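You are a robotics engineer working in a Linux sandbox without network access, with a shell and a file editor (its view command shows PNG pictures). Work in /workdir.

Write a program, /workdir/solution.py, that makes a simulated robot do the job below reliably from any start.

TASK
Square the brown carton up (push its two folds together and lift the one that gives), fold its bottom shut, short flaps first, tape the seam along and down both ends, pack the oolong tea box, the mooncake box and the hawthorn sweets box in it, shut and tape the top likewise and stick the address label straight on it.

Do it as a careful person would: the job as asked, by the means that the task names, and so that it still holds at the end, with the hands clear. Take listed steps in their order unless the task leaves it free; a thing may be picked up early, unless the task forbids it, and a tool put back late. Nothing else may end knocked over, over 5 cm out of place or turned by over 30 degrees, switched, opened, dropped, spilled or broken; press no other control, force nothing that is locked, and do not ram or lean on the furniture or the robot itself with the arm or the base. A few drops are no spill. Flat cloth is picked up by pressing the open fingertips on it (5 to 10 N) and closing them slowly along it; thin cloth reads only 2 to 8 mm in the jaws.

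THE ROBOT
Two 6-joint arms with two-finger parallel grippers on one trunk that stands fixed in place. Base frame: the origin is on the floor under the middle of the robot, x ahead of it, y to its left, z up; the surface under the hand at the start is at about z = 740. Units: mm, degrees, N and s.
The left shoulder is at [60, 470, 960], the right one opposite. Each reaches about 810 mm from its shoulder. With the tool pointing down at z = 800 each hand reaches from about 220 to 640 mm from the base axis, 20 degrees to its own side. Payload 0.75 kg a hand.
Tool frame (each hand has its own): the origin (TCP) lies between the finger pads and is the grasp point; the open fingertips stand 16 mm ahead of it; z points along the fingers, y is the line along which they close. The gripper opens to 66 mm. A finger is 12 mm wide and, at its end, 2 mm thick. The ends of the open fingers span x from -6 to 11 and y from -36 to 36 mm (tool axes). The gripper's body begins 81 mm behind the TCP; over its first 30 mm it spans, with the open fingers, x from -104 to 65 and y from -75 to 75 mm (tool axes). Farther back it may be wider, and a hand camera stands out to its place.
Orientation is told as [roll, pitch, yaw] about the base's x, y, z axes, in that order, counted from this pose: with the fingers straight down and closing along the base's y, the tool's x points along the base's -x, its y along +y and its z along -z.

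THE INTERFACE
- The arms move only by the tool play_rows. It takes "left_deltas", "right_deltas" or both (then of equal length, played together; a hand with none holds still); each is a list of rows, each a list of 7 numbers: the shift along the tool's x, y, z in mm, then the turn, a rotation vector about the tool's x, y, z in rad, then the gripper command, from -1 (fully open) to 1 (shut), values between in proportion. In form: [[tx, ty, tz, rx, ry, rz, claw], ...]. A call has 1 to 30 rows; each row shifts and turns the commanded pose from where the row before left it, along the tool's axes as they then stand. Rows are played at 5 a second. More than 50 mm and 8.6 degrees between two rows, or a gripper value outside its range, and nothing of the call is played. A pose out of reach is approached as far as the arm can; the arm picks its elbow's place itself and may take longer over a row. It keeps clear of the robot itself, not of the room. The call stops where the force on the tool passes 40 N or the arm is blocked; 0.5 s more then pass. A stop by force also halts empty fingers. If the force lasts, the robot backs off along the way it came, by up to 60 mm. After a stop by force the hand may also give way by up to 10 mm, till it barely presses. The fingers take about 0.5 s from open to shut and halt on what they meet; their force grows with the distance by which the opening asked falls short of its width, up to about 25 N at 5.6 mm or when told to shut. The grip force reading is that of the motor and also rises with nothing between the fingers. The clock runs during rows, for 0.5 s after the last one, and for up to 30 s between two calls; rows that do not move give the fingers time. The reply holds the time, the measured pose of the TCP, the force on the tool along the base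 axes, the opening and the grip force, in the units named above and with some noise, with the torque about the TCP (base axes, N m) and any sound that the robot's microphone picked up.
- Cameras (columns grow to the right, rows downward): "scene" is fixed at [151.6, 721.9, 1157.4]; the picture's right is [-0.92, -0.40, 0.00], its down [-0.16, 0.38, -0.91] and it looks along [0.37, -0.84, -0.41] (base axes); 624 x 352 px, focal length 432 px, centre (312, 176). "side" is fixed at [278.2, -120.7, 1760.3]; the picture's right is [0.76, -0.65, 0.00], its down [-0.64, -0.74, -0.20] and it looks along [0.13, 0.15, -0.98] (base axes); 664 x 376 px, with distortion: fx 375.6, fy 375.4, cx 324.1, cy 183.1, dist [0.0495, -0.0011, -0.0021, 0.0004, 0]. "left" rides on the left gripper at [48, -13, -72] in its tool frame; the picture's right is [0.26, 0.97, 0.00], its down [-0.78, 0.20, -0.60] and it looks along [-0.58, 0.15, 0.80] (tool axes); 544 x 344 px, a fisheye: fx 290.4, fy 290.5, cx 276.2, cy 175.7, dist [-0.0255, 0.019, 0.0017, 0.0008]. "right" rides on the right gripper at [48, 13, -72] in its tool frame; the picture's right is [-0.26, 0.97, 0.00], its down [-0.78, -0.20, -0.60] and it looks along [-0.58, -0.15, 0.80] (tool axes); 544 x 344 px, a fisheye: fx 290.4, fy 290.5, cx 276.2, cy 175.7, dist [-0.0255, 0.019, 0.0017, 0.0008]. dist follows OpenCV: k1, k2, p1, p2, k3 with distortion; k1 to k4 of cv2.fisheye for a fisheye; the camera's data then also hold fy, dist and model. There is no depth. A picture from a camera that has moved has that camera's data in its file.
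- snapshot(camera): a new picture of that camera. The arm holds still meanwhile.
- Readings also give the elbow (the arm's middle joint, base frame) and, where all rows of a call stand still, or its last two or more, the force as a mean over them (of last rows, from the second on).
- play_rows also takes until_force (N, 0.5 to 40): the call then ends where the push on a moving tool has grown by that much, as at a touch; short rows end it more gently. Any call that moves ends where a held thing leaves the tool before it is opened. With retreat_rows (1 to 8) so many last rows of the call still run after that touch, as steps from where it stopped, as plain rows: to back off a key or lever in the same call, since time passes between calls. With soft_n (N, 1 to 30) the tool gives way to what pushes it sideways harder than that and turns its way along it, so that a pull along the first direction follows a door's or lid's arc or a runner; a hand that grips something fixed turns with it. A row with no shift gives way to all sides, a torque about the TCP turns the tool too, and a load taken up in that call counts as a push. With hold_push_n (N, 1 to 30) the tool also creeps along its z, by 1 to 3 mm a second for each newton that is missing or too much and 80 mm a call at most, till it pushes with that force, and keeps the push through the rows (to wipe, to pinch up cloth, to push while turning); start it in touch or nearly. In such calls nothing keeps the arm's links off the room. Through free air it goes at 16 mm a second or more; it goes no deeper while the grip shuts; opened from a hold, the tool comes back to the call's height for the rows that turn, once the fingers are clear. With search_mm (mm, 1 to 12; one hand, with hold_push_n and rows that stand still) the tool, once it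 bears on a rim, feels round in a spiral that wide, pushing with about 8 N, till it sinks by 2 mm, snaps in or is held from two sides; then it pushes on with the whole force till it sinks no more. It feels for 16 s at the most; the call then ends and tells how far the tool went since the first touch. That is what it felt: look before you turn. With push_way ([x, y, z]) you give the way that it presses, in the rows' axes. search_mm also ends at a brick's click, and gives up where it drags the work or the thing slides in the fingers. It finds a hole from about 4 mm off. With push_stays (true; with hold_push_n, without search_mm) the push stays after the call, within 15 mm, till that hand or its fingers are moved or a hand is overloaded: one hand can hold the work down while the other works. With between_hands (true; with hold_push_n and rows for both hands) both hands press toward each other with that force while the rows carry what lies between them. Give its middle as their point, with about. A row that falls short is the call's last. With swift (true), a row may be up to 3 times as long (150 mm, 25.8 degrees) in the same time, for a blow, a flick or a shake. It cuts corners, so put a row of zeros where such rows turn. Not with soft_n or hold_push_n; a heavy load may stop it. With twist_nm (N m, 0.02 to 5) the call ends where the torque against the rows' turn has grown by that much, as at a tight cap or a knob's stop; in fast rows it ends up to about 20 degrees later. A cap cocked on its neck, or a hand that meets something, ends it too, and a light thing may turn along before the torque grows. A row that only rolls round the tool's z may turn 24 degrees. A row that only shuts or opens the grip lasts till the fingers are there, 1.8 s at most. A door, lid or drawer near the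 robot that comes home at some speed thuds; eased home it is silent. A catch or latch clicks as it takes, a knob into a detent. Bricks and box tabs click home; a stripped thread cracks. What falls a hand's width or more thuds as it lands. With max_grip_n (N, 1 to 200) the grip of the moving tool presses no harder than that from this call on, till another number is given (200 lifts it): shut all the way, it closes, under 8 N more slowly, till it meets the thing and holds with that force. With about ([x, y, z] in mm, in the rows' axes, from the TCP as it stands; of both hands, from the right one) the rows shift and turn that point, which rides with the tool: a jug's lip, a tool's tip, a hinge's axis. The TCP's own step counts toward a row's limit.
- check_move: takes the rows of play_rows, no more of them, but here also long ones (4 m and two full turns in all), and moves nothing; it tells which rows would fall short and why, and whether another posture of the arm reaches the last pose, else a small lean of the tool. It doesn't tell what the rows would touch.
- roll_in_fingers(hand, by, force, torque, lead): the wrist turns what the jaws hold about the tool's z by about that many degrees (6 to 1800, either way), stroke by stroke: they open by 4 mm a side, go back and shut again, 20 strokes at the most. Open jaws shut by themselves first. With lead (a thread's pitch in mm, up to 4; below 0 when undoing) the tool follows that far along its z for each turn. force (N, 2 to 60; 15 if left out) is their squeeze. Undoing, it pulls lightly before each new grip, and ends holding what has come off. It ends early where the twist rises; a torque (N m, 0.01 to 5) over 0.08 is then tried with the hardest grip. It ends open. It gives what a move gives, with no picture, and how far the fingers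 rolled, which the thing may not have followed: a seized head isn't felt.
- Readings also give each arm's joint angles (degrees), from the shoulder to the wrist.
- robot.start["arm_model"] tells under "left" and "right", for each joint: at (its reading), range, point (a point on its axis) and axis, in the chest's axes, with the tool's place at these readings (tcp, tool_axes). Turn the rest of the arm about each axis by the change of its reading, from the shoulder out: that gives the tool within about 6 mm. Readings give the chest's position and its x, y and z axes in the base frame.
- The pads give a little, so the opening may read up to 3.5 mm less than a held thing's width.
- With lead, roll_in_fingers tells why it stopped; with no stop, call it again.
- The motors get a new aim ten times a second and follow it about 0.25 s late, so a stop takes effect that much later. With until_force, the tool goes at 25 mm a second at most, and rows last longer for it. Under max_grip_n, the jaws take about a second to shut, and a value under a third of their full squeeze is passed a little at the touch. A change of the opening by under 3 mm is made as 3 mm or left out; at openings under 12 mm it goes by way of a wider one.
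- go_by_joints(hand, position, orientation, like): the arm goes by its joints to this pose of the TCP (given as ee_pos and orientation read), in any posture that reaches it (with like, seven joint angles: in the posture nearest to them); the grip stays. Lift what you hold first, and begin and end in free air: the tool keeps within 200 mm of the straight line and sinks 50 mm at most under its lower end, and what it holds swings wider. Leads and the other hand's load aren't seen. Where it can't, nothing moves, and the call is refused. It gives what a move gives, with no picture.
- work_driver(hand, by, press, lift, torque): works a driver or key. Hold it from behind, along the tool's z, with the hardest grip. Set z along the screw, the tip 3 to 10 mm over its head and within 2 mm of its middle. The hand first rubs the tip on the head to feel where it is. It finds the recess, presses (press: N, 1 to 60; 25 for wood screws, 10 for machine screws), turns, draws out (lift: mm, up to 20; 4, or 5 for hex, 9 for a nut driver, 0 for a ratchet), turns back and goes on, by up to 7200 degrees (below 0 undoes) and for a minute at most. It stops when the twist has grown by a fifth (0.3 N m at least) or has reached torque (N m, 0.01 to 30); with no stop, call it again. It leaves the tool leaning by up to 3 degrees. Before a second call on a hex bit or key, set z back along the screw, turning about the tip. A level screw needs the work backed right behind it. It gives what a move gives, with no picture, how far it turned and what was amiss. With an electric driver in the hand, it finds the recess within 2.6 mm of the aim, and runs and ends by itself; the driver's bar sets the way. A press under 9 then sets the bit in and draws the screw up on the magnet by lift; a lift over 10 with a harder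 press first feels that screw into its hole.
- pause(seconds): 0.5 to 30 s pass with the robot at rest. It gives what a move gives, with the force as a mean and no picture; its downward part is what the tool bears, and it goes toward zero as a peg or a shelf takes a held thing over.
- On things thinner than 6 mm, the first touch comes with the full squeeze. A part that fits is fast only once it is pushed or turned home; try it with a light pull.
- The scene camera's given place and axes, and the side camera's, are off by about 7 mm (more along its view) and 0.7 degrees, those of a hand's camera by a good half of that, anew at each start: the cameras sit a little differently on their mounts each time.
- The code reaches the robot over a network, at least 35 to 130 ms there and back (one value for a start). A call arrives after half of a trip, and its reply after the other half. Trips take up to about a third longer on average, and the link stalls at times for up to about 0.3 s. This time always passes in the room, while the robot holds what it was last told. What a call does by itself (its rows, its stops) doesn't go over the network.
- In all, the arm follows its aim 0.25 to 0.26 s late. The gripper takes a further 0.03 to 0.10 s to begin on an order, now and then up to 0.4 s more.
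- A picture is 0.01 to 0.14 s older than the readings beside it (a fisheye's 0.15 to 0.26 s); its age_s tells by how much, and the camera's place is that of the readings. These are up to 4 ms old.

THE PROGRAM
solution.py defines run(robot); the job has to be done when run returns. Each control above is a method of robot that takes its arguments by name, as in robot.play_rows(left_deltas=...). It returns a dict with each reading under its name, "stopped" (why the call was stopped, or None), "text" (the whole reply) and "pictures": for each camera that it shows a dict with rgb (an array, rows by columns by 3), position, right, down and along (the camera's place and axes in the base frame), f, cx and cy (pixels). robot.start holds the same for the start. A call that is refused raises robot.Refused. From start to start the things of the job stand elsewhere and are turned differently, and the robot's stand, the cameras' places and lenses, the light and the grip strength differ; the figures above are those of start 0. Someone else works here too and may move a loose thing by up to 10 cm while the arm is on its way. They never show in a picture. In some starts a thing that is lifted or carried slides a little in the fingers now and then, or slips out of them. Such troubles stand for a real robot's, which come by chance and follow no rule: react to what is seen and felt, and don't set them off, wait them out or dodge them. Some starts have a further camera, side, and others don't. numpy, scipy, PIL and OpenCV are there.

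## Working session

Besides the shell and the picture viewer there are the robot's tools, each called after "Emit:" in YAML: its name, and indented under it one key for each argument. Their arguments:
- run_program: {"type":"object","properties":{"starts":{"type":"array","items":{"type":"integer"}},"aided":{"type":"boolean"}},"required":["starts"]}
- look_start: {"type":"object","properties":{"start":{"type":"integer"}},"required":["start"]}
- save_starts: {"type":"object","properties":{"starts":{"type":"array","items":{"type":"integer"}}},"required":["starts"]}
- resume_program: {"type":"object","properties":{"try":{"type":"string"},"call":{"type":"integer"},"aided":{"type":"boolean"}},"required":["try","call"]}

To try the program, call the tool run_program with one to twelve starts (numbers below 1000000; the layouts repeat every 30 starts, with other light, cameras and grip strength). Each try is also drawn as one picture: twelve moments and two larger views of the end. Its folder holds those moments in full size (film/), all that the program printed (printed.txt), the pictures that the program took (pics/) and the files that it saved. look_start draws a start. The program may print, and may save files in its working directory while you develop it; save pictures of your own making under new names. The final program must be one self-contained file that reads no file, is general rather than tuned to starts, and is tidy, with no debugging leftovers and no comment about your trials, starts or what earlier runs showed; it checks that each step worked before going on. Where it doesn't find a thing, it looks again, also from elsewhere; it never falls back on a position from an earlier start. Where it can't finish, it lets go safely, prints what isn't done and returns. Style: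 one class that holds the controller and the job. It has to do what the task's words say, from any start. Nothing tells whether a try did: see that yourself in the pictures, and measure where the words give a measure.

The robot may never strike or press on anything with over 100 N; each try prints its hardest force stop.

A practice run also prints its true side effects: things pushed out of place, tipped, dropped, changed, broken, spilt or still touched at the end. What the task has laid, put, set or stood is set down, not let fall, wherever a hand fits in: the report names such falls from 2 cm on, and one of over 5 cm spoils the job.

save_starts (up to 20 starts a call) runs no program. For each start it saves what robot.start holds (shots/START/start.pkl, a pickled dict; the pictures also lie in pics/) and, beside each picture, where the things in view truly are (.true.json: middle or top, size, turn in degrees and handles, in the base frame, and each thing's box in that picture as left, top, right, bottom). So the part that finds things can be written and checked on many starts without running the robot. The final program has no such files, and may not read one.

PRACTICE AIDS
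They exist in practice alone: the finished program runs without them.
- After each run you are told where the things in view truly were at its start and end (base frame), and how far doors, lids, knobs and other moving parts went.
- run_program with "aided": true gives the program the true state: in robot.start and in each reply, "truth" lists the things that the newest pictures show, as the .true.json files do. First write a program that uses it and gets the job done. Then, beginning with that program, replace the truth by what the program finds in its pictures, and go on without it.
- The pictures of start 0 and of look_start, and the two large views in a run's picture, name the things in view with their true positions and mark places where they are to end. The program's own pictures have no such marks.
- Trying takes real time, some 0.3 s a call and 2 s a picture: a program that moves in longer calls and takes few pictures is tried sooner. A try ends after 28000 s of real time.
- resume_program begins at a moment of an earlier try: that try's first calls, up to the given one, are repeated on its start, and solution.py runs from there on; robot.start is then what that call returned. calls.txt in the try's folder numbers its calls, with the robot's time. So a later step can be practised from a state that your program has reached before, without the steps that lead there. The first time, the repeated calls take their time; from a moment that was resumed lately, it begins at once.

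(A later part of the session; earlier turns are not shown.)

```bash
cd /workdir; sed -n 280,305p dev/src/30_core.py; cat dev/src/50_carton.py
```

```text
                    targets[hand] = viewing(hand, eye, target, turn(unit(target - eye), roll * SIDE[hand]) @ AHEAD)
                self.travel(targets, rest=2)
                views += self.look(*HANDS)
            views += self.look_from(OVERVIEW) + self.look_from(REST)
            if self.adjust(views, rough):
                return views
        raise RuntimeError('the cameras do not agree with one another')

    def adjust(self, views, rough):
        """Fits the errors to views of the flat carton. True if they explain them."""
        names = list(self.mount_error)
        before = dict(self.joint_error)
        spreads = [vec(20, 20, 5), vec(1.2, .5, .5, 3, .8, 2), vec(1.2, .5, .5, 3, .8, 2)]
        spreads += [vec(.5, .5, .5, 3, 3, 3) * (1 if name in HANDS else 2) for name in names]

        def shape_of(values):
            errors = values[3:].reshape(-1, 6)
            self.joint_error, self.mount_error = dict(zip(HANDS, errors)), dict(zip(names, errors[2:]))
            for view in views:
                self.place_camera(view)
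            return placed(FLAT, values[:3])

        spread = np.concatenate(spreads)
        _, support = fit(shape_of, np.r_[rough, 0 * spread[3:]], spread, views, CARTON_COLOURS, (40, 24, 12, 6, 3, 3))
        for hand in HANDS:
            q = self.goal[hand]['q'] + self.joint_error[hand] - before[hand]
    # -------------------------------------------------------------------- the opened carton

    def find_carton(self, form, guesses, spread, hands=HANDS):
        """Finds the opened carton, whose shape is form(*angles), from guesses (x, y, heading, *angles)."""
        def finder(views):
            found = []
            for moved, guess in itertools.product((False, True), guesses):
                if moved:
                    guess = search_near(views, form(*guess[3:]), guess, CARTON_COLOURS)
                found.append(fit(lambda v: placed(form(*v[3:]), v), guess, (15, 15, 8, *spread), views, CARTON_COLOURS))
                if found[-1][1] > .85 or len(found) >= len(guesses) and max(entry[1] for entry in found) > .68:
                    break
            values, support = max(found, key=lambda entry: entry[1])
            return (form(*values[3:]), values) if support > .5 else None

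        self.things['carton'] = self.insist(finder, 'carton', hands)
        return self.things['carton'][1]

    def find_standing(self, *flaps, near=None, hands=HANDS):
        """Finds the standing carton. flaps are guesses of its upper flaps' angles."""
        near = self.things['carton'][1] if near is None else near
        return self.find_carton(lambda *upper: standing_carton(self.level, upper),
                                [vec(*near[:3], *upper) for upper in flaps or [near[3:]]],
                                np.full(4, .1 if flaps == (FOLDED,) else 10), hands)

    def square(self):
        """Opens the flat carton into a tube with square corners."""
        corner = 0
        for tilts in [(14, 40), (11, 35), (17, 44)] * 2:
            if corner < 8:
                self.lay_out()
                flat = self.things['carton'][1]
                pose = vec(*placed(-70 * AHEAD, flat)[:2], flat[2], 0)
            self.raise_walls(pose, *tilts)
            pushed = vec(*placed(130 * AHEAD, pose)[:2], pose[2], 90)
            pose = self.find_carton(lying_carton, [pushed, *(vec(*pose[:3], angle) for angle in (2, 25, 50))], (10,))
            corner = pose[3]
            if corner > 83:
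                return
            if corner < 8:
                self.find_again('carton')
        raise RuntimeError('the carton does not stay square')

    def raise_walls(self, pose, left_tilt, right_tilt):
        """Pushes the two folds together, swings the one that gives up, and presses it well past the square."""
        across, start = heading(pose[2]), pose[3]

        def spoke(angle):
            return across * cos(angle) + UP * sin(angle)

        def fingers(angle, gap=0, lift=0, squeeze=0, swing=0, weight=0):
            """Late in the swing the left hand pushes the lower wall on, under the fold."""
            push = swing * spoke(angle + 90) - squeeze * spoke(angle)
            slid = 140 * max(0, cos(75) - cos(angle))
            tilts = (np.interp(angle, (30, 80, 115), (left_tilt, 28, 46)),
                     np.interp(angle, (30, 60, 90, 115), (right_tilt, 45, 35, 15)))
            foot = placed(vec(slid - 100 - gap - 3 * sin(angle), 0, 12 * sin(tilts[0]) + angle / 20 + lift), pose)
            fold = placed(vec(slid + 100, 0, 3 + 5 * cos(angle) + lift), pose) + (140 + gap) * spoke(angle)
            block = -push * (1, 1, 0) + min(3, slid) * across - 3 * UP * (lift == 0)
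            return {LEFT: tip_aim(foot, facing(pose[2], tilts[0]), opening(20), block, -1),
                    RIGHT: tip_aim(fold, facing(pose[2] + 180, tilts[1]), opening(20), push - UP * weight, -1)}

        def both(*stages):
            return {hand: [stage[hand] for stage in stages] for hand in HANDS}

        def swinging(*angles):
            return both(*(fingers(angle, 0, 0, np.interp(angle, (20, 60, 90, 115), (22, 13, 9, 12)),
                                  np.interp(angle, (80, 115), (5, 8))) for angle in angles))

        def pressing(angles, weight):
            """From where the right hand is, past the square, along the arc of the fold."""
            place = self.pose(RIGHT)[0]
            first = 90 + np.degrees(np.arccos(np.clip((place[2] - TABLE - 22) / 140, .7, .95)))
            return [aim(place + 140 * (spoke(angle) - spoke(first)), push=-weight * UP) for angle in angles]

        self.travel(fingers(start, 14, 100))
        self.go(both(fingers(start, 14, 15)), rest=1)
        self.settle(*HANDS, within=2)
        self.go(both(fingers(start, 14, weight=3), fingers(start, squeeze=6, weight=3),
                     fingers(start, squeeze=22 if start < 20 else 12, weight=2)), CREEP, rest=1)
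        raised = self.move(swinging(start + 6, start + 14, start + 22), CREEP, rest=1) and norm(self.lag(RIGHT)) < 22
        if raised and self.move(swinging(*np.linspace(min(start + 30, 117), 117, 10)), SLOW, rest=1):
            self.move({RIGHT: [aim(self.pose(RIGHT)[0], push=-12 * UP)]}, CREEP)
            self.move({LEFT: [self.shifted(LEFT, rise * UP - back * across, push=NO_PUSH)
                              for rise, back in ((0, 0), (5, 30), (110, 125))]}, SLOW)
            self.move({RIGHT: pressing((134,), 12)}, CREEP, rest=1)
            self.bear({RIGHT: -14 * UP})
            self.wait(18)
            self.move({RIGHT: [*pressing((125, 112, 100), 4), aim(push=NO_PUSH)]}, CREEP)
            self.go({RIGHT: [self.shifted(RIGHT, 30 * UP + 15 * across), self.shifted(RIGHT, 70 * UP + 120 * across)]})
        else:
            self.move({hand: [self.shifted(hand, 15 * UP - 30 * SIDE[hand] * across, push=NO_PUSH),
                              self.shifted(hand, 120 * UP - 60 * SIDE[hand] * across)] for hand in HANDS}, SLOW)

    def stand_up(self, level):
        """Pinches the upper flap of the lying carton and sets the carton on its far end."""
        pose = self.things['carton'][1]
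        start = vec(*placed(70 * cos(pose[3]) * AHEAD, pose)[:2], wrap(pose[2] + 180))
        skew = np.clip(55 - start[2], -18, 18)
        grip = frame(vec(sin(skew), 0, -cos(skew)), -LEFTWARD)

        def holding(tipped, lead=0, lift=0, back=0, claw=None):
            spot = STANDING_POSE + (start - STANDING_POSE) * tipped / 90
            middle = placed(UP * (level * cos(tipped) + 73 * sin(tipped) + lift), spot)
            axes = turn(UP, spot[2]) @ turn(AHEAD, lead - tipped) @ grip
            flap = turn(UP, spot[2]) @ turn(AHEAD, -tipped) @ vec(0, -71.5, LONG_HINGE + 24)
            return aim(middle + flap - back * axes[:, 2] * (1, 1, tipped < 45), axes, claw)

        self.travel({LEFT: holding(90, 30, 90, 100, OPEN)})
        self.go({LEFT: [holding(90, 24, 12, 95), holding(90, 18, 5, 45)]})
        self.go({LEFT: [holding(90, 10, 2)]}, SLOW, rest=1)
        self.settle(LEFT, within=2)
        self.go({LEFT: [aim(claw=SHUT)]}, rest=5, max_grip_n=200)
        if self.holds(LEFT, 4, 2) and self.move({LEFT: [holding(tipped, 0, 30) for tipped in range(75, -1, -15)]}):
            self.move({LEFT: [holding(0, 2, -1)]}, CREEP, rest=1)
        self.go({LEFT: [aim(claw=opening(36))]}, rest=2)
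        self.go({LEFT: [self.shifted(LEFT, -95 * self.goal[LEFT]['axes'][:, 2])]})
        self.level = level
        self.find_standing(STRAIGHT, near=STANDING_POSE)

    def at_flap(self, wall, angle, radius, gap, along=0):
        """A point gap outside an upper flap that stands at an angle, and the flap's outward normal.

        wall is the outward direction of the flap's wall in the carton's axes.
        """
        pose = self.things['carton'][1]
        half, hinge = (100, SHORT_HINGE) if wall[0] else (70, LONG_HINGE)
        normal = wall * cos(angle) + UP * sin(angle)
        point = wall * (half - radius * sin(angle)) + UP * (self.level + hinge + radius * cos(angle))
        point = point + gap * normal + along * (LEFTWARD if wall[0] else AHEAD)
        return placed(point, pose), turn(UP, pose[2]) @ normal

    def place_carton(self, target):
        """Pinches the left flap of the standing carton and moves the carton to a pose."""
        for _ in range(4):
            pose = self.things['carton'][1]
            if norm(pose[:2] - target[:2]) < 18 and abs(pose[2] - target[2]) < 7:
                return
            axes = turn(UP, pose[2]) @ turn(AHEAD, pose[5]) @ facing(180, 0)
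            place, _ = self.at_flap(LEFTWARD, pose[5], 35, 1.5)
            self.travel({LEFT: aim(place - 110 * axes[:, 2], axes, opening(50))})
            self.go({LEFT: [aim(place - 60 * axes[:, 2])]})
            self.go({LEFT: [aim(place)]}, SLOW, rest=1)
            self.go({LEFT: [aim(claw=SHUT)]}, rest=5, max_grip_n=200)
            if self.holds(LEFT, 4, 2):
                swing = turn(UP, target[2] - pose[2])
                end = placed(0 * UP, target) + swing @ (place - placed(0 * UP, pose))
                self.move({LEFT: [aim(place + 6 * UP), aim(end + 6 * UP, swing @ axes), aim(end)]}, SLOW, rest=1)
            self.go({LEFT: [aim(claw=opening(30))]}, rest=2)
            self.go({LEFT: [self.shifted(LEFT, -90 * self.goal[LEFT]['axes'][:, 2])]})
            self.find_standing(near=vec(*target, *pose[3:]))
        raise RuntimeError('the carton does not come into place')

    def fold_short_flaps(self, hold):
        """Folds both short flaps in as far as they go and holds them there, so that they stay level."""
        angle_of = self.things['carton'][1][2]

        def finger(hand, angle, radius=50, gap=5, force=0):
            tilt = np.interp(angle, (95, 140), (25, 13))
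            place, normal = self.at_flap(SIDE[hand] * AHEAD, angle, radius, gap, -20)
            axes = turn(UP, angle_of) @ turn(LEFTWARD, tilt * SIDE[hand]) @ facing(-90, 12)
            return tip_aim(place, axes, SHUT, -force * normal)

        self.travel({hand: finger(hand, 0, 130, 40) for hand in HANDS})
        self.go({hand: [finger(hand, 0, 48, 25)] for hand in HANDS})
        self.go({hand: [finger(hand, 0, 48), *(finger(hand, angle, force=7) for angle in range(13, 144, 13))]
                 for hand in HANDS}, SLOW, rest=1)
        self.go({hand: [finger(hand, 146, force=11)] for hand in HANDS}, SLOW)
        self.wait(hold)
        self.go({hand: [finger(hand, 130), finger(hand, 105), finger(hand, 80), finger(hand, 30, 110)]
                 for hand in HANDS})

    def fold_long_flaps(self):
        """Folds both long flaps shut and leaves the right hand holding them down astride the seam."""
        pose = self.things['carton'][1]
        start = {LEFT: pose[5], RIGHT: pose[3]}
        axes = {LEFT: facing(pose[2] - 90, 45), RIGHT: facing(pose[2] + 40, 45)}

        def finger(hand, angle, radius=52, gap=0, force=0):
            gap += 8 + np.interp(angle, (-60, -20, 0), (8, 0, 0))
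            place, normal = self.at_flap(SIDE[hand] * LEFTWARD, angle, radius, gap, 65)
            return tip_aim(place, axes[hand], SHUT, -force * normal)

        self.travel({hand: finger(hand, start[hand], 105, 60) for hand in HANDS})
        self.go({hand: [finger(hand, start[hand], gap=25)] for hand in HANDS})
        self.go({hand: [finger(hand, start[hand]),
                        *(finger(hand, angle, force=9) for angle in np.linspace(start[hand], 90, 11)[1:])]
                 for hand in HANDS}, SLOW, rest=1)
        self.bear({hand: -9 * UP for hand in HANDS})
        if max(self.pose(hand)[0][2] - finger(hand, 90)['place'][2] for hand in HANDS) > 9:
            raise RuntimeError('the long flaps do not lie flat')
        self.go({RIGHT: [{**self.astride(50, 3), 'claw': opening(width)} for width in (15, 30, 50)]}, CREEP, rest=1)
        self.go({RIGHT: [self.astride(50, 15)]}, CREEP, rest=1)
        self.go({LEFT: [self.shifted(LEFT, 100 * UP + 60 * heading(pose[2] + 90), push=NO_PUSH)]})

    def astride(self, along, force, lift=0):
        """The waypoint of the right hand with a fingertip on each side of the seam."""
        pose = self.things['carton'][1]
        return tip_aim(placed(vec(along, 0, self.level + ON_BOTTOM + lift), pose), facing(pose[2] + 40, 45),
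                       opening(50), -force * UP, 1)

    def turn_over(self):
        """Squeezes the carton between its short walls and lays it down with its open end toward the robot."""
        start = self.things['carton'][1][:3]

        def palm(hand, tipped, lift=0, gap=0, force=0):
            spot = start + (LYING_POSE - start) * tipped / 90
            middle = placed(UP * (ON_FLAPS * cos(tipped) + 73 * sin(tipped) + lift), spot)
            body = turn(UP, spot[2]) @ turn(AHEAD, tipped)
            axes = body @ turn(AHEAD, -40) @ facing(90 + 90 * SIDE[hand], 40)
            place = middle + body @ vec((103 + gap) * SIDE[hand], 0, 15)
            return tip_aim(place, axes, OPEN, -force * SIDE[hand] * body[:, 0], -1)

        self.travel({hand: palm(hand, 0, 100, 40) for hand in HANDS})
        self.go({hand: [palm(hand, 0, 0, 15)] for hand in HANDS})
        self.go({hand: [palm(hand, 0), palm(hand, 0, force=10)] for hand in HANDS}, CREEP, rest=1)
        self.move({hand: [palm(hand, tipped, 25, force=10) for tipped in range(0, 91, 15)] for hand in HANDS}, SLOW)
        self.move({hand: [palm(hand, 90, force=10)] for hand in HANDS}, CREEP, rest=1)
        self.go({hand: [palm(hand, 90, gap=25), palm(hand, 90, 120, 50)] for hand in HANDS})
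        self.find_carton(lambda corner: lying_carton(corner, FOLDED), [vec(*LYING_POSE[:2], LYING_POSE[2] - 180, 90)], (2,))
        self.stand_up(ON_BOTTOM)

    def spread_flaps(self):
        """Bends both long flaps outward, so that a hand fits into the carton."""
        angle_of = self.things['carton'][1][2]

        def finger(hand, angle, radius=52, gap=0, force=0):
            gap += np.interp(angle, (-20, 0), (4, 9))
            place, normal = self.at_flap(SIDE[hand] * LEFTWARD, angle, radius, -gap)
            axes = facing(angle_of + 90 + 90 * SIDE[hand], 32, np.interp(angle, (-100, -40), (-18, 0)))
            return tip_aim(place, axes, SHUT, force * normal)

        self.travel({hand: finger(hand, 0, 130, 10) for hand in HANDS})
        self.go({hand: [finger(hand, 0, gap=10)] for hand in HANDS}, SLOW)
        self.go({hand: [finger(hand, 0), *(finger(hand, angle, force=9) for angle in range(-12, -121, -12))]
                 for hand in HANDS}, SLOW, rest=1)
        self.wait(5)
        self.go({hand: [finger(hand, -100), finger(hand, -75), finger(hand, -50), finger(hand, -35, 130)]
                 for hand in HANDS})
        self.find_standing((-55, 0, -55, 0))
```

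```bash
cd /workdir; cat dev/src/60_tape.py dev/src/70_pack.py dev/src/80_label.py
```

```text
    # --------------------------------------------------------------------------------- tape

    def gun_grasp(self, pose, droop=0, lift=0):
        """The waypoint on the handle of the gun that lies at a pose, or that droops onto its roller there."""
        reach = GUN_ROLLER[0] - GUN_HOLD[0]
        shift = vec(reach * (1 - cos(droop)) + 29 * sin(droop), 0, reach * sin(droop) - 29 * (1 - cos(droop)) + lift)
        place = placed(GUN_MIDDLE + GUN_HOLD + shift, pose)
        roll = inverse(LEFT, place, facing(pose[2] + 180, 0))[5]
        return aim(place, facing(pose[2] + 180 + np.clip(roll, -171, 171) - roll, 0))

    def seat_gun(self, values):
        """The gun's place and axes in the tool frame, when shifted and turned by values in the fingers."""
        taken = facing(180, 0).T
        seat = taken @ turn(LEFTWARD, GUN_DROOP) @ turn(values[3:])
        return taken @ (GUN_PIVOT - GUN_HOLD) + seat @ (values[:3] - GUN_PIVOT), seat

    def hold_gun(self, values):
        offset, seat = self.gun_grip = self.seat_gun(values)
        self.contact[LEFT] = offset + seat @ GUN_ROLLER

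    def take_gun(self):
        """Takes the gun by its handle with the left hand.

        The grip is light till the handle has risen, so that the gun comes to hang more in line with the fingers.
        """
        for _ in range(5):
            self.find_again('gun', (LEFT,))
            pose = self.things['gun'][1]
            self.travel({LEFT: {**self.gun_grasp(pose, 0, 130), 'claw': opening(46)}}, rest=2)
            seen, support = fit(lambda v: placed(GUN_RED + GUN_MIDDLE, v), pose, (5, 10, 4), self.look(LEFT), (RED,))
            if support < .5 or norm(seen - pose) > 15:
                continue
            self.gun_home = seen if self.gun_home is None else self.gun_home
            self.go({LEFT: [self.gun_grasp(seen, 0, 45)]}, rest=1)
            self.settle(LEFT)
            if self.move({LEFT: [self.gun_grasp(seen)]}, CREEP, rest=1) and self.lag(LEFT)[2] < 6:
                self.settle(LEFT)
                self.move({LEFT: [aim(claw=SHUT)]}, rest=5, max_grip_n=12)
                self.move({LEFT: [{**self.gun_grasp(seen, droop), 'push': 3 * UP}
                                  for droop in np.linspace(0, GUN_DROOP, 5)[1:]]}, SLOW, rest=1)
                self.move({LEFT: [aim()]}, rest=3, max_grip_n=200)
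                self.hold_gun(np.zeros(6))
                lifted = self.shifted(LEFT, 190 * UP - 60 * AHEAD, push=NO_PUSH)
                if self.holds(LEFT, HANDLE_WIDTH, 7) and self.move({LEFT: [lifted]}):
                    return
            self.contact[LEFT], self.gun_grip = FINGERTIPS, None
            self.move({LEFT: [aim(claw=opening(46), push=NO_PUSH), aim(), self.shifted(LEFT, HOVER * UP)]}, SLOW)
        raise RuntimeError('the tape gun cannot be taken')

    def gun_aim(self, roller, axes, push=NO_PUSH):
        """The waypoint that has the roller's middle at a place and the gun along these axes."""
        tool = axes @ self.gun_grip[1].T
        return aim(roller - tool @ self.contact[LEFT], tool, push=push)

    def gauge_gun(self):
        """Shows the gun's hub aslant to the scene camera, to measure how the gun sits in the fingers."""
        self.travel({LEFT: self.gun_aim(vec(340, 240, TABLE + 170), turn(UP, 75) @ gun_axes(0))}, rest=2)
        place, axes = self.pose(LEFT)

        def shape_of(values):
            offset, seat = self.seat_gun(values)
            return place + (offset + GUN_HUB @ seat.T) @ axes.T

        values, support = fit(shape_of, np.zeros(6), (4, 2, 4, 2, 4, .5), self.look('scene'), (RED,), (40, 20, 8, 3))
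        if support > .5:
            self.hold_gun(values * (1, 0, 1, 0, 1, 0))

    def rolling(self, along, height, lean, aside=0, forward=0, down=0):
        """The waypoint that has the roller's middle at a place by the seam, and pushes it along the seam and down."""
        pose = self.things['carton'][1]
        body = turn(UP, pose[2])
        roller = placed(vec(along, aside, self.level + ON_BOTTOM + height), pose)
        return self.gun_aim(roller, body @ gun_axes(lean), body @ vec(forward, 0, -down))

    def lay_tape(self):
        """Rolls one strip up the near end, along the seam and down the far end, and tears it off.

        On the ends the roller's load prises the fingers apart, by which the gun swings back in them.
        """
        end, top = 103 + ROLLER_RADIUS, ROLLER_RADIUS
        self.gauge_gun()
        width, rips = self.width(LEFT), self.rips
        self.travel({LEFT: self.rolling(-50, 35, 0, 130)})
        self.go({LEFT: [self.rolling(-132, 30, 0, 70), self.rolling(-132, 0, -3, 30)]})
        for force in END_PRESS + vec(0, 4, 8):
            self.go({LEFT: [self.rolling(-132, -10, -5), self.rolling(-132, -TAPE_DROP, -5)]}, rest=1)
            self.go({LEFT: [self.rolling(-end, -TAPE_DROP, -5, forward=force)]}, CREEP, rest=1)
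            self.go({LEFT: [self.rolling(-end, -10, -5, forward=force), self.rolling(-end, -6, -5, forward=5)]}, CREEP)
            if self.rips > rips:
                break
        for along in (-88, -72, -56):
            self.go({LEFT: [self.rolling(-end, 24, -5, forward=5)]}, CREEP)
            along += 12 * np.clip(self.width(LEFT) - width, 0, 2.5)
            self.go({LEFT: [self.rolling(along, 22, -3), self.rolling(along, top, -3, down=TOP_PRESS)]}, CREEP, rest=1)
            if self.lag(LEFT)[2] > -18:
                break
        self.go({RIGHT: [self.astride(50, 0, 20), self.shifted(RIGHT, vec(0, -150, 70), push=NO_PUSH)]})
        self.go({LEFT: [self.rolling(60, top, 5, down=TOP_PRESS)]}, CREEP)
        self.hold_down(-70)
        self.go({LEFT: [self.rolling(75, top, 30, down=10), self.rolling(90, top, 50, down=9),
                        self.rolling(125, top, 58, down=9), self.rolling(125, -16, 65),
                        self.rolling(end, -16, 68, forward=-END_PRESS),
                        self.rolling(end, -TAPE_DROP, 72, forward=-END_PRESS)]}, CREEP, rest=1)
        self.go({LEFT: [self.rolling(135, 8 - TAPE_DROP, 60), self.rolling(205, 30 - TAPE_DROP, 40)]}, SLOW)
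        self.go({LEFT: [self.rolling(190, 40, 25)], RIGHT: [self.astride(-70, 0, 90)]})

    def hold_down(self, along):
        """Brings the right hand from nearby onto the shut flaps."""
        self.go({RIGHT: [self.astride(along, 0, 40), self.astride(along, 0, 15)]})
        self.go({RIGHT: [self.astride(along, 0), self.astride(along, 15)]}, CREEP)

    def return_gun(self):
        """Lays the gun down where it lay, roller first."""
        hanging = self.gun_grasp(self.gun_home, GUN_DROOP, 35)
        self.travel({LEFT: {**hanging, 'place': hanging['place'] + 155 * UP - 60 * AHEAD}})
        self.go({LEFT: [hanging]}, rest=1)
        self.contact[LEFT], self.gun_grip = FINGERTIPS, None
        self.move({LEFT: [{**self.gun_grasp(self.gun_home, GUN_DROOP), 'push': 3 * UP}]}, CREEP)
        self.move({LEFT: [{**self.gun_grasp(self.gun_home, droop), 'push': UP}
                          for droop in np.linspace(GUN_DROOP, 1, 5)]}, SLOW, max_grip_n=12)
        self.release(LEFT, HANDLE_WIDTH + 13, HOVER)

    def is_taped(self):
        """Whether the seam and 50 mm of each end are more orange than the card beside them."""
        pose = self.things['carton'][1]
        stations = np.r_[-151:-120:15, -80:81:20, 121:152:15]
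        runs, asides = np.meshgrid(stations, (-50, -42, -10, 0, 10, 42, 50), indexing='ij')
        heights = self.level + ON_BOTTOM - np.maximum(0, np.abs(runs) - 103)
        points = placed(np.dstack([np.clip(runs, -103, 103), asides, heights]), pose)
        normals = np.where(np.abs(stations)[:, None] > 103, np.outer(np.sign(stations), heading(pose[2])), UP)
        best = np.zeros(len(stations))
        for post in [REST, *ELSEWHERE]:
            for view in self.look_from(post):
                pixels = project(view, points)
                tint = np.log(lookup(view['light'][..., 0] / view['light'][..., 2], pixels, np.nan, order=1))
                sight = view['eye'] - points[:, 3]
                shown = (sight * normals).sum(1) > .15 * norm(sight)
                shown &= np.isin(lookup(view['colour'], pixels, UNSEEN), (CARD, TAPE, YELLOW, DARK)).all(1)
                excess = np.median(tint[:, 2:5], 1) - np.median(tint[:, [0, 1, 5, 6]], 1)
                best = np.fmax(best, np.where(shown, excess, 0))
            self.tape_seen = best
            if best.min() > .14:
                return True
        return False

    def shut_flaps(self):
        """Folds whatever flaps stand open, and leaves the right hand holding them down."""
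        pose = self.things['carton'][1]
        if min(pose[3], pose[5]) > 80:
            self.travel({RIGHT: self.astride(50, 0, 90)})
            return self.hold_down(50)
        self.place_carton(WORK_POSE)
        for hold in (20, 30, 30, None):
            pose = self.things['carton'][1]
            if min(pose[4], pose[6]) > 75:
                break
            if hold is None:
                raise RuntimeError('the short flaps do not stay down')
            self.fold_short_flaps(hold)
            self.find_standing(*((pose[3], far, pose[5], near) for far, near in [(86, 86), (0, 86), (86, 0), (0, 0)]))
        self.fold_long_flaps()
        self.find_standing(FOLDED, hands=(LEFT,))

    def seal(self):
        """Folds the open end of the standing carton shut and tapes it."""
        self.shut_flaps()
        self.take_gun()
        self.lay_tape()
        self.return_gun()
        self.find_standing(FOLDED)
        if not self.is_taped():
            raise RuntimeError('the tape does not cover the seam and both ends')

    # ------------------------------------------------------------------------------ packing

    def packing_grip(self, name):
        """An upright grip on the middle of a box that lies flat, with the box moved first if it has none."""
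        for _ in range(6):
            self.find_again(name)
            for grip in self.box_grips(name, (PACKING_TILT,)):
                if abs(grip[1][0]) < 1:
                    return grip
            self.shift_box(name, norm(PLAN - PACKING_POSE[RIGHT][:2]) < 250)
        raise RuntimeError(f'there is no way to take the {name}')

    def find_packed(self, name, views):
        """Where views show a box inside the carton, in the carton's frame, or None."""
        colour, size = BOXES[name]
        floor = FLOOR + PACKED_AT[name][1]
        spots = corners(np.arange(-95, 96, 5), np.arange(-65, 66, 5), (floor + size[2],))
        points = placed(spots, self.things['carton'][1])
        seen = max((lookup(view['colour'], project(view, points), UNSEEN) == colour for view in views), key=np.sum)
        return spots[seen].mean(0) if 25 * seen.sum() > size[0] * size[1] / 4 else None

    def pack_box(self, name):
        """Sets a box down across the carton.

        The hand only just fits between the short flaps, so for a place off the middle it leans toward the middle.
        """
        grip = self.packing_grip(name)
        hand = grip[0]
        self.place_carton(PACKING_POSE[hand])
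        pose = self.things['carton'][1]
        along, rest = PACKED_AT[name]
        _, width, height = np.ptp(self.things[name][0], axis=(0, 1))
        if rest:
            along = np.clip(np.mean([spot[0] for spot in self.packed.values()]), -8, 8)

        def inside(side, lift):
            axes = turn(UP, pose[2]) @ turn(LEFTWARD, -PACKING_ROLL * np.sign(PACKED_AT[name][0]))
            return aim(placed(vec(along, 3 * side, FLOOR + rest + height + lift), pose),
                       axes @ facing(90 * side, PACKING_TILT))

        def roll(waypoint):
            return inverse(hand, waypoint['place'], waypoint['axes'])[5]

        taking = roll(self.gripping(grip, self.things[name][1]))
        side = min((1, -1), key=lambda side: abs(roll(inside(side, 0)) - taking) + 9 * max(0, abs(roll(inside(side, 0))) - 160))
        above = 190 - FLOOR - rest
        if not (self.take_box(name, grip) and self.carry(hand, self.gripping(grip, self.things[name][1], 190), width)
                and self.carry(hand, inside(side, above), width)):
            raise RuntimeError(f'the {name} is not in the hand')
        self.go({hand: [inside(side, 95)]}, SLOW, rest=1)
        self.settle(hand)
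        self.go({hand: [inside(side, 2)]}, CREEP, rest=1)
        self.release(hand, width - 2, above)
        self.packed[name] = self.insist(lambda views: self.find_packed(name, views), name)
        del self.things[name]
        self.find_standing()

    # -------------------------------------------------------------------------------- label

    def pinching(self, place, angle, tilt, claw=None):
        """A waypoint of the right hand with one finger over the other, pointing to a heading and tilted down."""
        return aim(place, turn(UP, angle) @ turn(LEFTWARD, tilt) @ frame(AHEAD, -UP), claw)

    def take_label(self):
        """Pinches the label's free end and draws the label off its feeder."""
        self.find_again('feeder')
        pose = self.things['feeder'][1]

        def at(along, lift, claw=None):
            return self.pinching(placed(vec(along - 55, 0, 75 + lift), pose), pose[2], 16, claw)

        start = at(-45, 110)
        self.go({RIGHT: [aim(claw=opening(30))]})
        self.by_joints(RIGHT, inverse(RIGHT, start['place'], start['axes'], LABEL_POSTURE))
        self.go({RIGHT: [at(-40, 4)]}, SLOW, rest=1)
        self.settle(RIGHT)
        self.go({RIGHT: [at(0, 2)]}, CREEP, rest=1)
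        self.settle(RIGHT)
        self.go({RIGHT: [aim(claw=SHUT)]}, rest=5, max_grip_n=200)
        self.go({RIGHT: [at(-40, 10), at(-100, 35)]}, CREEP)
        self.go({RIGHT: [at(-100, 140)]})

    def stick_label(self):
        """Lays the label on the carton, far end first. The left hand holds it while the right one lets go."""
        pose = self.things['carton'][1]
        top = 2 * ON_BOTTOM

        def laying(angle, lift=0):
            place = placed(vec(57 - 113 * cos(angle), LABEL_ASIDE, top + 113 * sin(angle) + lift), pose)
            return self.pinching(place, pose[2], 24)

        def pressing(along, lift, force=0):
            return tip_aim(placed(vec(along, LABEL_ASIDE, top + lift), pose), facing(pose[2] - 90, 25), opening(0), -force * UP, 1)

        self.go({RIGHT: [laying(42, 25)]}, rest=2)
        self.settle(RIGHT, within=2)
        self.travel({LEFT: pressing(25, 130)})
        self.go({RIGHT: [laying(angle) for angle in (42, 32, 22, 14, 7)]}, CREEP, rest=1)
        self.go({LEFT: [pressing(25, 15)]})
        self.go({LEFT: [pressing(25, 0), pressing(25, 0, 12)]}, CREEP, rest=1)
        self.go({RIGHT: [aim(claw=opening(12))]}, rest=2)
        self.go({RIGHT: [self.shifted(RIGHT, 5 * UP - 60 * heading(pose[2]))]}, CREEP)
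        self.go({RIGHT: [self.shifted(RIGHT, 110 * UP - 20 * heading(pose[2]))]})
        self.retire(RIGHT)
        for along in (-10, -45, 45):
            self.go({LEFT: [self.shifted(LEFT, 25 * UP, push=NO_PUSH), pressing(along, 20)]}, SLOW)
            self.go({LEFT: [pressing(along, 0), pressing(along, 0, 10)]}, CREEP, rest=2)
        self.go({LEFT: [pressing(45, 100)]})

    def label(self):
        self.take_label()
        self.stick_label()
```

```bash
cd /workdir; cat dev/wrap.py; echo ------; cat dev/dry.py; echo -----; cat dev/dry3.py; echo ----; cat dev/dry2.py; cat dev/build.py
```

```text
"""dev wrapper: state saving for resume, truth, pictures"""
import sys,os,pickle,glob,time,traceback; sys.path.insert(0,'/workdir/dev')
import job; from job import *
np.set_printoptions(precision=1,suppress=True,linewidth=170)
class Spy:
    def __init__(s,robot): s.r=robot; s.start=robot.start; s.Refused=robot.Refused; s.n=0; s.truth={}; s.last=robot.start; s.note(robot.start)
    def note(s,r):
        for t in r.get('truth',[]): s.truth[t['name']]=t
        if 'left_ee_pos' in r: s.last=r
    def __getattr__(s,k):
        def call(**kw):
            r=getattr(s.r,k)(**kw); s.n+=1; s.note(r)
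            if k!='snapshot':
                odd=[l[:200] for l in r['text'].split('\n') if l and not l.startswith(('left_','right_','clock','chest','left joints','right joints','stops so far'))]
                if odd: print('   !!#%d'%s.n,odd)
            return r
        return call
def key(r): return np.r_[r['clock']*8,np.array(r['left_ee_pos'])+r['right_ee_pos'],r['left_joint angles']]
def begin(robot,cls=Packer):
    spy=Spy(robot); P=cls(spy); P.done=0
    if robot.start['clock']>0:
        fs=sorted(glob.glob('/workdir/dev/st2/*.key'),key=os.path.getmtime,reverse=True)
        f=min(fs,key=lambda f:np.abs(np.loadtxt(f)-key(robot.start)).sum().round()); st=pickle.load(open(f[:-4]+'.pkl','rb'))
        spy.n,spy.truth=st.pop('_n'),st.pop('_truth'); P.__dict__.update(st); P.reading=robot.start
    return P
def mark(P,tag=''):
    if getattr(P,'dry',False): return
    P.wait(.5); os.makedirs('/workdir/dev/st2',exist_ok=True); f='/workdir/dev/st2/%d_%d'%(time.time()*100,P.robot.n)
    st={k:v for k,v in P.__dict__.items() if k not in('robot',) and not callable(v)}; st['reading']={k:v for k,v in P.reading.items() if k not in('pictures',)}
    pickle.dump(dict(st,_n=P.robot.n,_truth=P.robot.truth),open(f+'.pkl','wb')); np.savetxt(f+'.key',key(P.reading))
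    print('== call %d t=%.0f %s'%(P.robot.n,P.reading['clock'],tag))
def show(P,tag='',hs=HANDS):
    f=lambda v:' '.join('%.0f'%x for x in v)
    print('  #%d'%P.robot.n,tag,' || '.join('%s %s lag %s F %s w %.1f'%(h[0],f(P.pose(h)[0]),f(P.lag(h)),f(P.reading.get(h+'_mean force',P.reading[h+'_wrist_force'])),P.width(h)) for h in hs))
def ang(P):
    if not P.robot.truth: return
    T=P.robot.truth; c=T.get('brown carton',{})
    print('      T',c.get('centre'),c.get('yaw'),c.get('tilt'),' '.join(''.join(w[0] if w!='back' else 'k' for w in n.split()[2:] if w!='flap')+'=%d'%t['now'] for n,t in sorted(T.items()) if 'now' in t))
def tell(P,*keys):
    for n,t in P.robot.truth.items():
        if any(k in n for k in keys) and 'goal' not in n: print('      T',n.replace('brown carton ',''),t.get('centre',t.get('top')),*[f'{k}={t[k]}' for k in('yaw','tilt','now','foot_top_z') if k in t])
def trueflat(P):
    from pnp import truepose
    v=truepose(P.robot.truth); return vec(*(v[:2]+70*heading(v[2])[:2]),v[2])
def draw(views,shape,colours=None,name=None,cols=4,w=460):
    ims=[]
    for v in views:
        im=cv2.resize(v['rgb'][...,::-1],None,fx=2,fy=2)
        for s in (shape if isinstance(shape,list) else [shape]):
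            for u in outline(v,s)[1]: cv2.circle(im,tuple(np.int32((u+.25)*2*16)),24,(255,0,255),-1,cv2.LINE_AA,4)
        ims.append(cv2.resize(im,(w,w*344//544),interpolation=cv2.INTER_AREA))
    ims+=[ims[0]*0]*(-len(ims)%cols); cv2.imwrite(name,np.vstack([np.hstack(ims[i:i+cols]) for i in range(0,len(ims),cols)]))
PAL=np.array([(150,200,150),(60,100,150),(0,140,255),(0,255,255),(0,0,255),(0,130,0),(128,128,128),(0,0,0),(255,255,255)],np.uint8)
def crops(views,shape,name,size=220,cols=6,classes=True,pad=20):
    ims=[]
    for v in views:
        px=project(v,shape.reshape(-1,3)); c=(px.max(0)+px.min(0))/2; r=np.ptp(px,axis=0).max()/2+pad
        if not(0<c[0]<v['rgb'].shape[1] and 0<c[1]<v['rgb'].shape[0]): continue
        k=size/(2*r); M=np.array([[k,0,size/2-k*c[0]],[0,k,size/2-k*c[1]]])
        for src in (v['rgb'][...,::-1],PAL[v['colour']])[:1+classes]:
            im=cv2.warpAffine(src,M,(size,size))
            for u in outline(v,shape)[1]: cv2.circle(im,tuple(np.int32((M@np.r_[u,1])*16)),20,(255,0,255),-1,cv2.LINE_AA,4)
            ims.append(im)
    ims+=[ims[0]*0]*(-len(ims)%cols); cv2.imwrite(name,np.vstack([np.hstack(ims[i:i+cols]) for i in range(0,len(ims),cols)]))
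def trace(P,moves=True,fits=True):
    """prints after each move and fit"""
    real=job.fit; mv=P.move
    def f(*a,**k):
        r=real(*a,**k)
        if len(r[0])<10: print('    fit',sys._getframe(1).f_code.co_qualname.split('.')[1],r[0],'%.2f'%r[1])
        else: print('    calib %.2f'%r[1])
        return r
    if fits: job.fit=f
    def m(paths,*a,**k):
        r=mv(paths,*a,**k); fr=sys._getframe(1)
        while fr.f_code.co_name in('go','settle','bear','travel'): name=fr.f_code.co_name; fr=fr.f_back
        if P.verbose and (P.verbose is True or fr.f_code.co_name in P.verbose): show(P,'%s:%d'%(fr.f_code.co_name[:12],fr.f_lineno),list(paths)); P.extra()
        return r
    P.move=m; P.verbose=moves; P.extra=lambda:ang(P)
    lk=P.look
    def look(*c):
        V=lk(*c); P.__dict__.setdefault('_n_looks',0); pickle.dump([{k:v for k,v in w.items() if k not in('light',)} for w in V],open('views%03d.pkl'%P.robot.n,'wb')); return V
    P.look=look
def loadviews(f):
    V=pickle.load(open(f,'rb'))
    for v in V: sort_colours(v,None)
    return V
def steps(P,*S):
    for name,f in S:
        if name=='lay': P.lay_out(); P.lay_out=lambda:0; mark(P,name); continue
        try: f()
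        except Exception as e: print('FAIL',name,repr(e),[x.lineno for x in traceback.extract_tb(sys.exc_info()[2])][1:]); return False
        mark(P,name); ang(P)
    return True
_ang=ang
def ang(P):
    T=P.robot.truth; c=T.get('brown carton')
    if c: print('      T %d %d %d y%d t%d'%(*c['centre'],c['yaw'],c.get('tilt',0)),' '.join(''.join(w[0] if w!='back' else 'k' for w in n.split()[2:] if w!='flap')+'=%d'%t['now'] for n,t in sorted(T.items()) if 'now' in t and abs(t['now'])>2 and not n.endswith(('back wall','right wall'))))
def gun(P):
    t=P.robot.truth.get('red tape gun')
    if t: print('      T gun %d %d %d y%d t%d'%(*t['centre'],t['yaw'],t.get('tilt',0)),end='')
    if P.gun_grip is not None:
        p,Q=P.pose(LEFT); m=p+Q@P.gun_grip[0]; r=p+Q@(P.gun_grip[0]+P.gun_grip[1]@GUN_ROLLER); c=P.things['carton'][1]
        print(' model-true',(m-t['centre']).round(),'roller',((r-placed(UP*(P.level+ON_BOTTOM),c))@turn(UP,c[2])).round(),end='')
    print()
def gun(P):
    t=P.robot.truth.get('red tape gun'); c=P.robot.truth.get('brown carton')
    if not t: return
    s='      T gun '
    if P.gun_grip is not None and c:
        p,Q=P.pose(LEFT); m=p+Q@P.gun_grip[0]; G=Q@P.gun_grip[1]
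        h=vec(*t['handles'][0])-t['centre']; hm=G@vec(-93.7,-19,0); Gt=turn(np.cross(unit(hm),unit(h)),57.3)@G
        R=turn(UP,P.things['carton'][1][2]); a=P.things['carton'][1][2]; a=a+wrap(c['yaw']-a,180); Rt=turn(UP,a)
        side=np.sign((vec(*c['centre'])-placed(0*UP,P.things['carton'][1]))@R[:,1]); mid=vec(*c['centre'])-71.5*side*Rt[:,1]+UP*54
        s+='true-model %s rot %s roller %s true %s'%(((t['centre']-m)@G).round(),(turn_of(G.T@Gt))[1:].round(),P.roller().round(),((t['centre']+Gt@GUN_ROLLER-mid)@Rt).round())
    else: s+='%d %d %d y%d t%d'%(*t['centre'],t['yaw'],t.get('tilt',0))
    print(s)
def strip(views,pose,level,name,extra=()):
    """the seam unrolled, one row a view"""
    u,a=np.meshgrid(np.arange(-205,205,.4),np.arange(60,-60,-.8))
    pts=placed(np.dstack([np.clip(u,-103,103),a,level+ON_BOTTOM-np.maximum(0,np.abs(u)-103)]),pose); rows=[]
    for v in views:
        px=project(v,pts).astype(np.float32); im=cv2.remap(v['rgb'][...,::-1],px[...,0],px[...,1],cv2.INTER_CUBIC)
        e=(v['eye']-placed(0*UP,pose))@heading(pose[2]); im[(np.abs(u)>103)&(e*np.sign(u)<110)]=0
        for x in(-153,-103,103,153): cv2.line(im,(int((x+205)/.4),0),(int((x+205)/.4),15),(255,0,255))
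        cv2.putText(im,v['camera'],(5,30),0,.5,(255,255,255)); rows.append(im)
    cv2.imwrite(name,np.vstack(rows))
------
"""kinematic dry run: python3 dev/dry.py START | run_dir call"""
import sys,os,pickle,runpy,json,glob; sys.path.insert(0,'/workdir/dev')
import lib; from lib import *
class Fake:
    Refused=RuntimeError
    def __init__(s,start,st=None):
        s.start=pickle.load(open(f'/workdir/shots/{start%30}/start.pkl','rb'))
        T={t['name']:t for f in glob.glob(f'/workdir/shots/{start%30}/pics/*.true.json') for t in json.load(open(f))['things']}
        s.start['truth']=list(T.values())
        if st: s.start.update(st['r']); s.start['truth']=[]
        s.r=dict(s.start); s.P={h:(st['cmd'][h] if st else pose(s.r,h)) for h in SH}; s.q={h:readq(s.r,h) for h in SH}
    def out(s):
        for h in SH: s.r[h+'_ee_pos']=list(s.P[h][0]); s.r[h+'_orientation']=list(torpy(s.P[h][1])); s.r[h+'_joint angles']=tolike(s.q[h],h)
        s.r['text']=''; s.r['stopped']=None; return dict(s.r)
    def play_rows(s,**kw):
        for h in SH:
            low=1e9
            for row in kw.get(h+'_deltas',[]):
                p,Q=s.P[h]; s.P[h]=(p+Q@row[:3],Q@Rot.from_rotvec(row[3:6]).as_matrix()); s.q[h]=iknear(h,*s.P[h],s.q[h])
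                X=s.P[h][0]+BODY@s.P[h][1].T; low=min(low,X[:,2].min()-740,np.maximum(X[:,0]-SHELF[0],X[:,2]-SHELF[1]).min())
            if low<12: print('   DRY low clearance',h,round(low))
        return s.out()
    def go_by_joints(s,hand,position,orientation,like=None):
        s.P[hand]=(np.array(position),rpy(*orientation)); s.q[hand]=iknear(hand,*s.P[hand],readq({hand+'_joint angles':like},hand) if like else s.q[hand]); return s.out()
    def pause(s,seconds): return s.out()
    def snapshot(s,camera): return dict(pictures=s.start['pictures'])
box=lambda a,b,c:[[x,y,z] for x in a for y in b for z in c]
BODY=np.array(box((-22,22),(-75,75),(-81,-112))+box((45,65),(-25,25),(-82,-103))+box((-65,-120),(-30,30),(-110,-150))+box((-35,35),(-35,35),(-150,-235)),float)
SHELF=(195,835)
st=None
if len(sys.argv)>2:
    fs=sorted(glob.glob('/workdir/dev/st/*'),key=os.path.getmtime,reverse=True)
    st=next(x for x in (pickle.load(open(f,'rb')) for f in fs) if x['n']==int(sys.argv[2]) and 'r' in x)
lib.Bot.save=lambda s:None; lib.Bot.show=lambda s,*a:None; lib.Bot.ang=lambda s:None; lib.DRY=True
os.chdir('/tmp'); runpy.run_path('/workdir/solution.py')['run'](Fake(int(sys.argv[1]),st)); print('dry ok')
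-----
"""dry run of the later steps"""
import sys; sys.path.insert(0,'/workdir/dev')
from dry2 import *
def load(n):
    job.fit=realfit; P=Dry(n); st=pickle.load(open(f'/tmp/lay{n}.pkl','rb')); P.__dict__.update(st); P.worst={}; P.rows=P.calls=P.pics=0
    P.finders=lambda:{n:(lambda V,n=n:P.things[n]) for n in P.things}; job.fit=lambda f,g,*a,**k:(np.array(g,float),1.); P.lay_out=lambda:0
    return P
if __name__=='__main__':
  for n in map(int,sys.argv[1:]):
    P=load(n)
    for name,f in [('square',P.square),('stand',lambda:P.stand_up(ON_FLAPS)),('place',P.place_carton),('short',lambda:P.fold_short_flaps(20)),('look',lambda:P.find_standing((0,86,0,86))),('long',P.fold_long_flaps),('gun',P.take_gun),('tape',P.lay_tape),('return',P.return_gun),('look',lambda:P.find_standing(FOLDED)),('turn',P.turn_over),('place',P.place_carton),('spread',P.spread_flaps)]+([('pack',P.pack)] if hasattr(P,'pack') else [])+[('seal',P.seal)]+([('label',P.label)] if hasattr(P,'label') else []):
        try: f()
        except RuntimeError as e: print('FAIL',name,e,[x.lineno for x in traceback.extract_tb(sys.exc_info()[2])][1:-2]); break
        if len(sys.argv)==2 or any(v[0]<{'arms':20,'joint':3,'q6':7,'room':8}[k] for k,v in P.worst.items()): report(P,'%d %s'%(n,name))
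        P.worst={}
----
"""kinematic dry run of the real program on saved start pictures: python3 dev/dry2.py first_step last_step starts..."""
import sys,pickle,copy; sys.path.insert(0,'/workdir/dev')
from wrap import *
def arm(h,q,w=40):
    e,wr,_,_,Q=links(h,q); p=wr+200*Q[:,2]; t=np.linspace(0,1,9)[:,None]
    P=hand_points(w); mid=np.concatenate([corners((0,),(-50,0,50),(-97,)),corners((-92,),(0,),(-130,)),corners((0,),(0,),(-30,-60,-130,-170,-210))])
    X=np.concatenate([p+P@Q.T,p+mid@Q.T,e+(wr-e)*t,SHOULDER[h]+(e-SHOULDER[h])*t]); return X,np.r_[np.zeros(len(P)),22,22,22,28,15,25,35,35,38,np.full(18,38)]
class Dry(Packer):
    dry=True
    def __init__(s,n):
        st=pickle.load(open(f'/workdir/shots/{n}/start.pkl','rb')); s.rows=0; s.calls=0; s.pics=0; s.worst={}; s.n=n
        class R:
            start=st; Refused=KeyError; n=0; truth={}
            def snapshot(r,camera): return dict(pictures=st['pictures'])
            def play_rows(r,**k):
                s.calls+=1; rows=next(v for a,v in k.items() if 'deltas' in a); s.rows+=len(rows)+3
                for a,v in k.items():
                    if 'deltas' in a:
                        v=np.array(v); assert norm(v[:,:3]).max()<50 and np.degrees(norm(v[:,3:6]).max())<8.6,(norm(v[:,:3]).max(),np.degrees(norm(v[:,3:6]).max()))
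                s.check(); return dict(st,stopped=None,text='heard: rip snap')
            def go_by_joints(r,**k):
                h=k['hand']; s.track[h]=[dict(s.goal[h],**aim(*forward(h,q)),q=q) for q in np.linspace(s.goal[h]['q'],np.delete(k['like'],2)*JOINT_SENSE[h],12)]; w=s.worst.get('q6',(99,'','')); s.check(); s.worst['q6']=w
                s.calls+=1; s.rows+=10; return dict(st,stopped=None,text='')
            def pause(r,seconds): s.rows+=5*seconds; return dict(st,stopped=None,text='')
        s.ready=False; s.track={h:[] for h in HANDS}; super().__init__(R()); s.V=Packer.look(s,*HANDS,*s.fixed_cameras); s.ready=True; s.step=''
    def joints(s,h): return s.goal[h]['q'] if s.ready else super().joints(h)
    def row_to(s,h,g): s.track[h].append(g); return super().row_to(h,g)
    def note(s,k,v,info=''):
        if v<s.worst.get(k,(1e9,))[0]: s.worst[k]=(v,s.step,info)
    def check(s):
        fn=[f.name for f in traceback.extract_stack() if f.filename.endswith('job.py') and f.name not in('move','go')][-2:]; s.step='.'.join(fn)
        rel=None if s.furniture is None else s.relief('carton',*BOXES,*(['gun'] if 'gun' in s.step or 'tape' in s.step else []),*(['feeder'] if 'label' in s.step else []))
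        for i in range(max(map(len,s.track.values()))):
            G={h:s.track[h][i] if s.track[h] else s.goal[h] for h in HANDS}; B={h:arm(h,G[h]['q'],33*(1-G[h]['claw'])) for h in HANDS}
            if getattr(s,'gun_grip',None) is not None:
                p,Q=s.gun_grip; X=np.concatenate([corners(np.linspace(-150,-30,5),(-19,),(0,)),corners((35,),(8,),(0,))+33*np.array([heading(a) for a in range(0,360,45)]),corners((100,140),(-45,),(0,))])
                B[LEFT]=(np.vstack([B[LEFT][0],G[LEFT]['place']+(p+X@Q.T)@G[LEFT]['axes'].T]),np.r_[B[LEFT][1],np.full(5,18),np.full(10,28)])
            D=norm(B[LEFT][0][:,None]-B[RIGHT][0])-B[LEFT][1][:,None]-B[RIGHT][1]; s.note('arms',D.min(),tuple(map(int,np.unravel_index(D.argmin(),D.shape))))
            for h in HANDS:
                if not s.track[h]: continue
                s.note('joint',joint_margin(G[h]['q']),(h[0],G[h]['q'].round())); s.note('q6',abs(G[h]['q'][4]),h[0])
                if rel is not None:
                    X,r=B[h]; H=lookup(rel,cells(X),0); c=np.where((H>0)|(np.arange(len(X))>19),X[:,2]-r-TABLE-H,99); s.note('room',c.min(),(h[0],int(c.argmin()),X[c.argmin()].round()))
        s.track={h:[] for h in HANDS}
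    def calibrate(s):
        from pnp import truepose
        from lay import truth
        T=truth(s.n); fl=s.find_flat(s.V); gun=T.get('red tape gun')
        if gun: g=vec(*gun['centre'][:2],gun['yaw'])
        else: g=search([(GUN_HANDLE, share(s.V, 44, (RED,))), (GUN_HUB, share(s.V, 54, (RED,))),(GUN_ROLL, share(s.V, 50, (RED, TAPE, YELLOW)))],range(0,360,6),PLAN[...,1]>200)[0]
        L=T['address label']; s.things={'carton':fl,'gun':(GUN_BULK,g),'feeder':(np.concatenate([LABEL,FEEDER]),vec(*L['centre'][:2],wrap(L['yaw']+90,180))),**{n:(box_shape(BOXES[n][1]),vec(*T[n]['centre'][:2],T[n]['yaw'])) for n in BOXES}}
        s.finders=lambda:{n:(lambda V,n=n:s.things[n]) for n in s.things}; s.find_flat=lambda V:s.things['carton']; job.fit=lambda f,g,*a,**k:(np.array(g,float),1.)
        s.adjust=lambda *a:True; super().calibrate(); return s.V
    def look(s,*c): s.pics+=len(c) or 4; return s.V
    def holds(s,*a): return True
    def draw_box(s,n):
        d=s.drag; T={}; s.drag=lambda t,f:(T.update(t),d(t,f)); super().draw_box(n); del s.drag; t=list(T.values())[0]; s.things[n][1][:2]+=(t[1]-t[0])[:2]; s.moves.append('draw')
    def slide(s,path): super().slide(path); s.things['carton']=(FLAT,path[-1]); s.paths.append(path)
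    def shift_box(s,n,z): b=s.things[n][1]; super().shift_box(n,z); s.moves.append(n[:3])
realfit=job.fit
def picture(P,start):
    im=np.dstack([255-np.minimum(P.furniture,120)*1.5]*3).astype(np.uint8); im[P.table_top]=(200,255,200)
    for T,c in((start,(255,0,0)),(P.things,(0,0,255))):
        for s,p in T.values(): cv2.polylines(im,list(np.int32(cells(placed(s,p)))),True,c)
    for path in P.paths:
        for p in path: cv2.polylines(im,[np.int32(cells(placed(block((-170,170),(-121,121),(0,1))[4],p)))],True,(0,160,160))
    im=im[::-1,::-1][20:,30:-10].copy(); cv2.putText(im,str(P.n),(2,14),0,.5,(0,0,0)); return im
def report(P,tag):
    print(tag,'t=%d calls %d pics %d'%(P.rows/5,P.calls,P.pics),*['%s %.0f'%(k,v[0])+(' <%s %s>'%v[1:] if v[0]<{'arms':20,'joint':3,'q6':7,'room':8}[k] else '') for k,v in sorted(P.worst.items())]); P.worst={}
if __name__=='__main__':
    ims=[]
    for n in map(int,sys.argv[1:]) if sys.argv[1:] else range(30):
        job.fit=realfit; P=Dry(n); start={}; P.paths=[]; P.moves=[]
        try:
            P.survey(); start=dict(P.things); P.lay_out()
        except RuntimeError as e: print('FAIL',e)
        report(P,'%2d moves %d%s slides %d end %s'%(n,len(P.moves),'D'*P.moves.count('draw'),len(P.paths),P.things['carton'][1].round())); ims.append(picture(P,start))
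        P.robot=None; pickle.dump({k:v for k,v in P.__dict__.items() if not callable(v) and k not in('V','robot')},open(f'/tmp/lay{n}.pkl','wb'))
    ims+=[ims[0]*0]*(-len(ims)%6); cv2.imwrite('/workdir/v/m.png',np.vstack([np.hstack(ims[i:i+6]) for i in range(0,len(ims),6)]))
import glob
open('/workdir/dev/job.py','w').write(''.join(open(f).read() for f in sorted(glob.glob('/workdir/dev/src/*.py'))))
```

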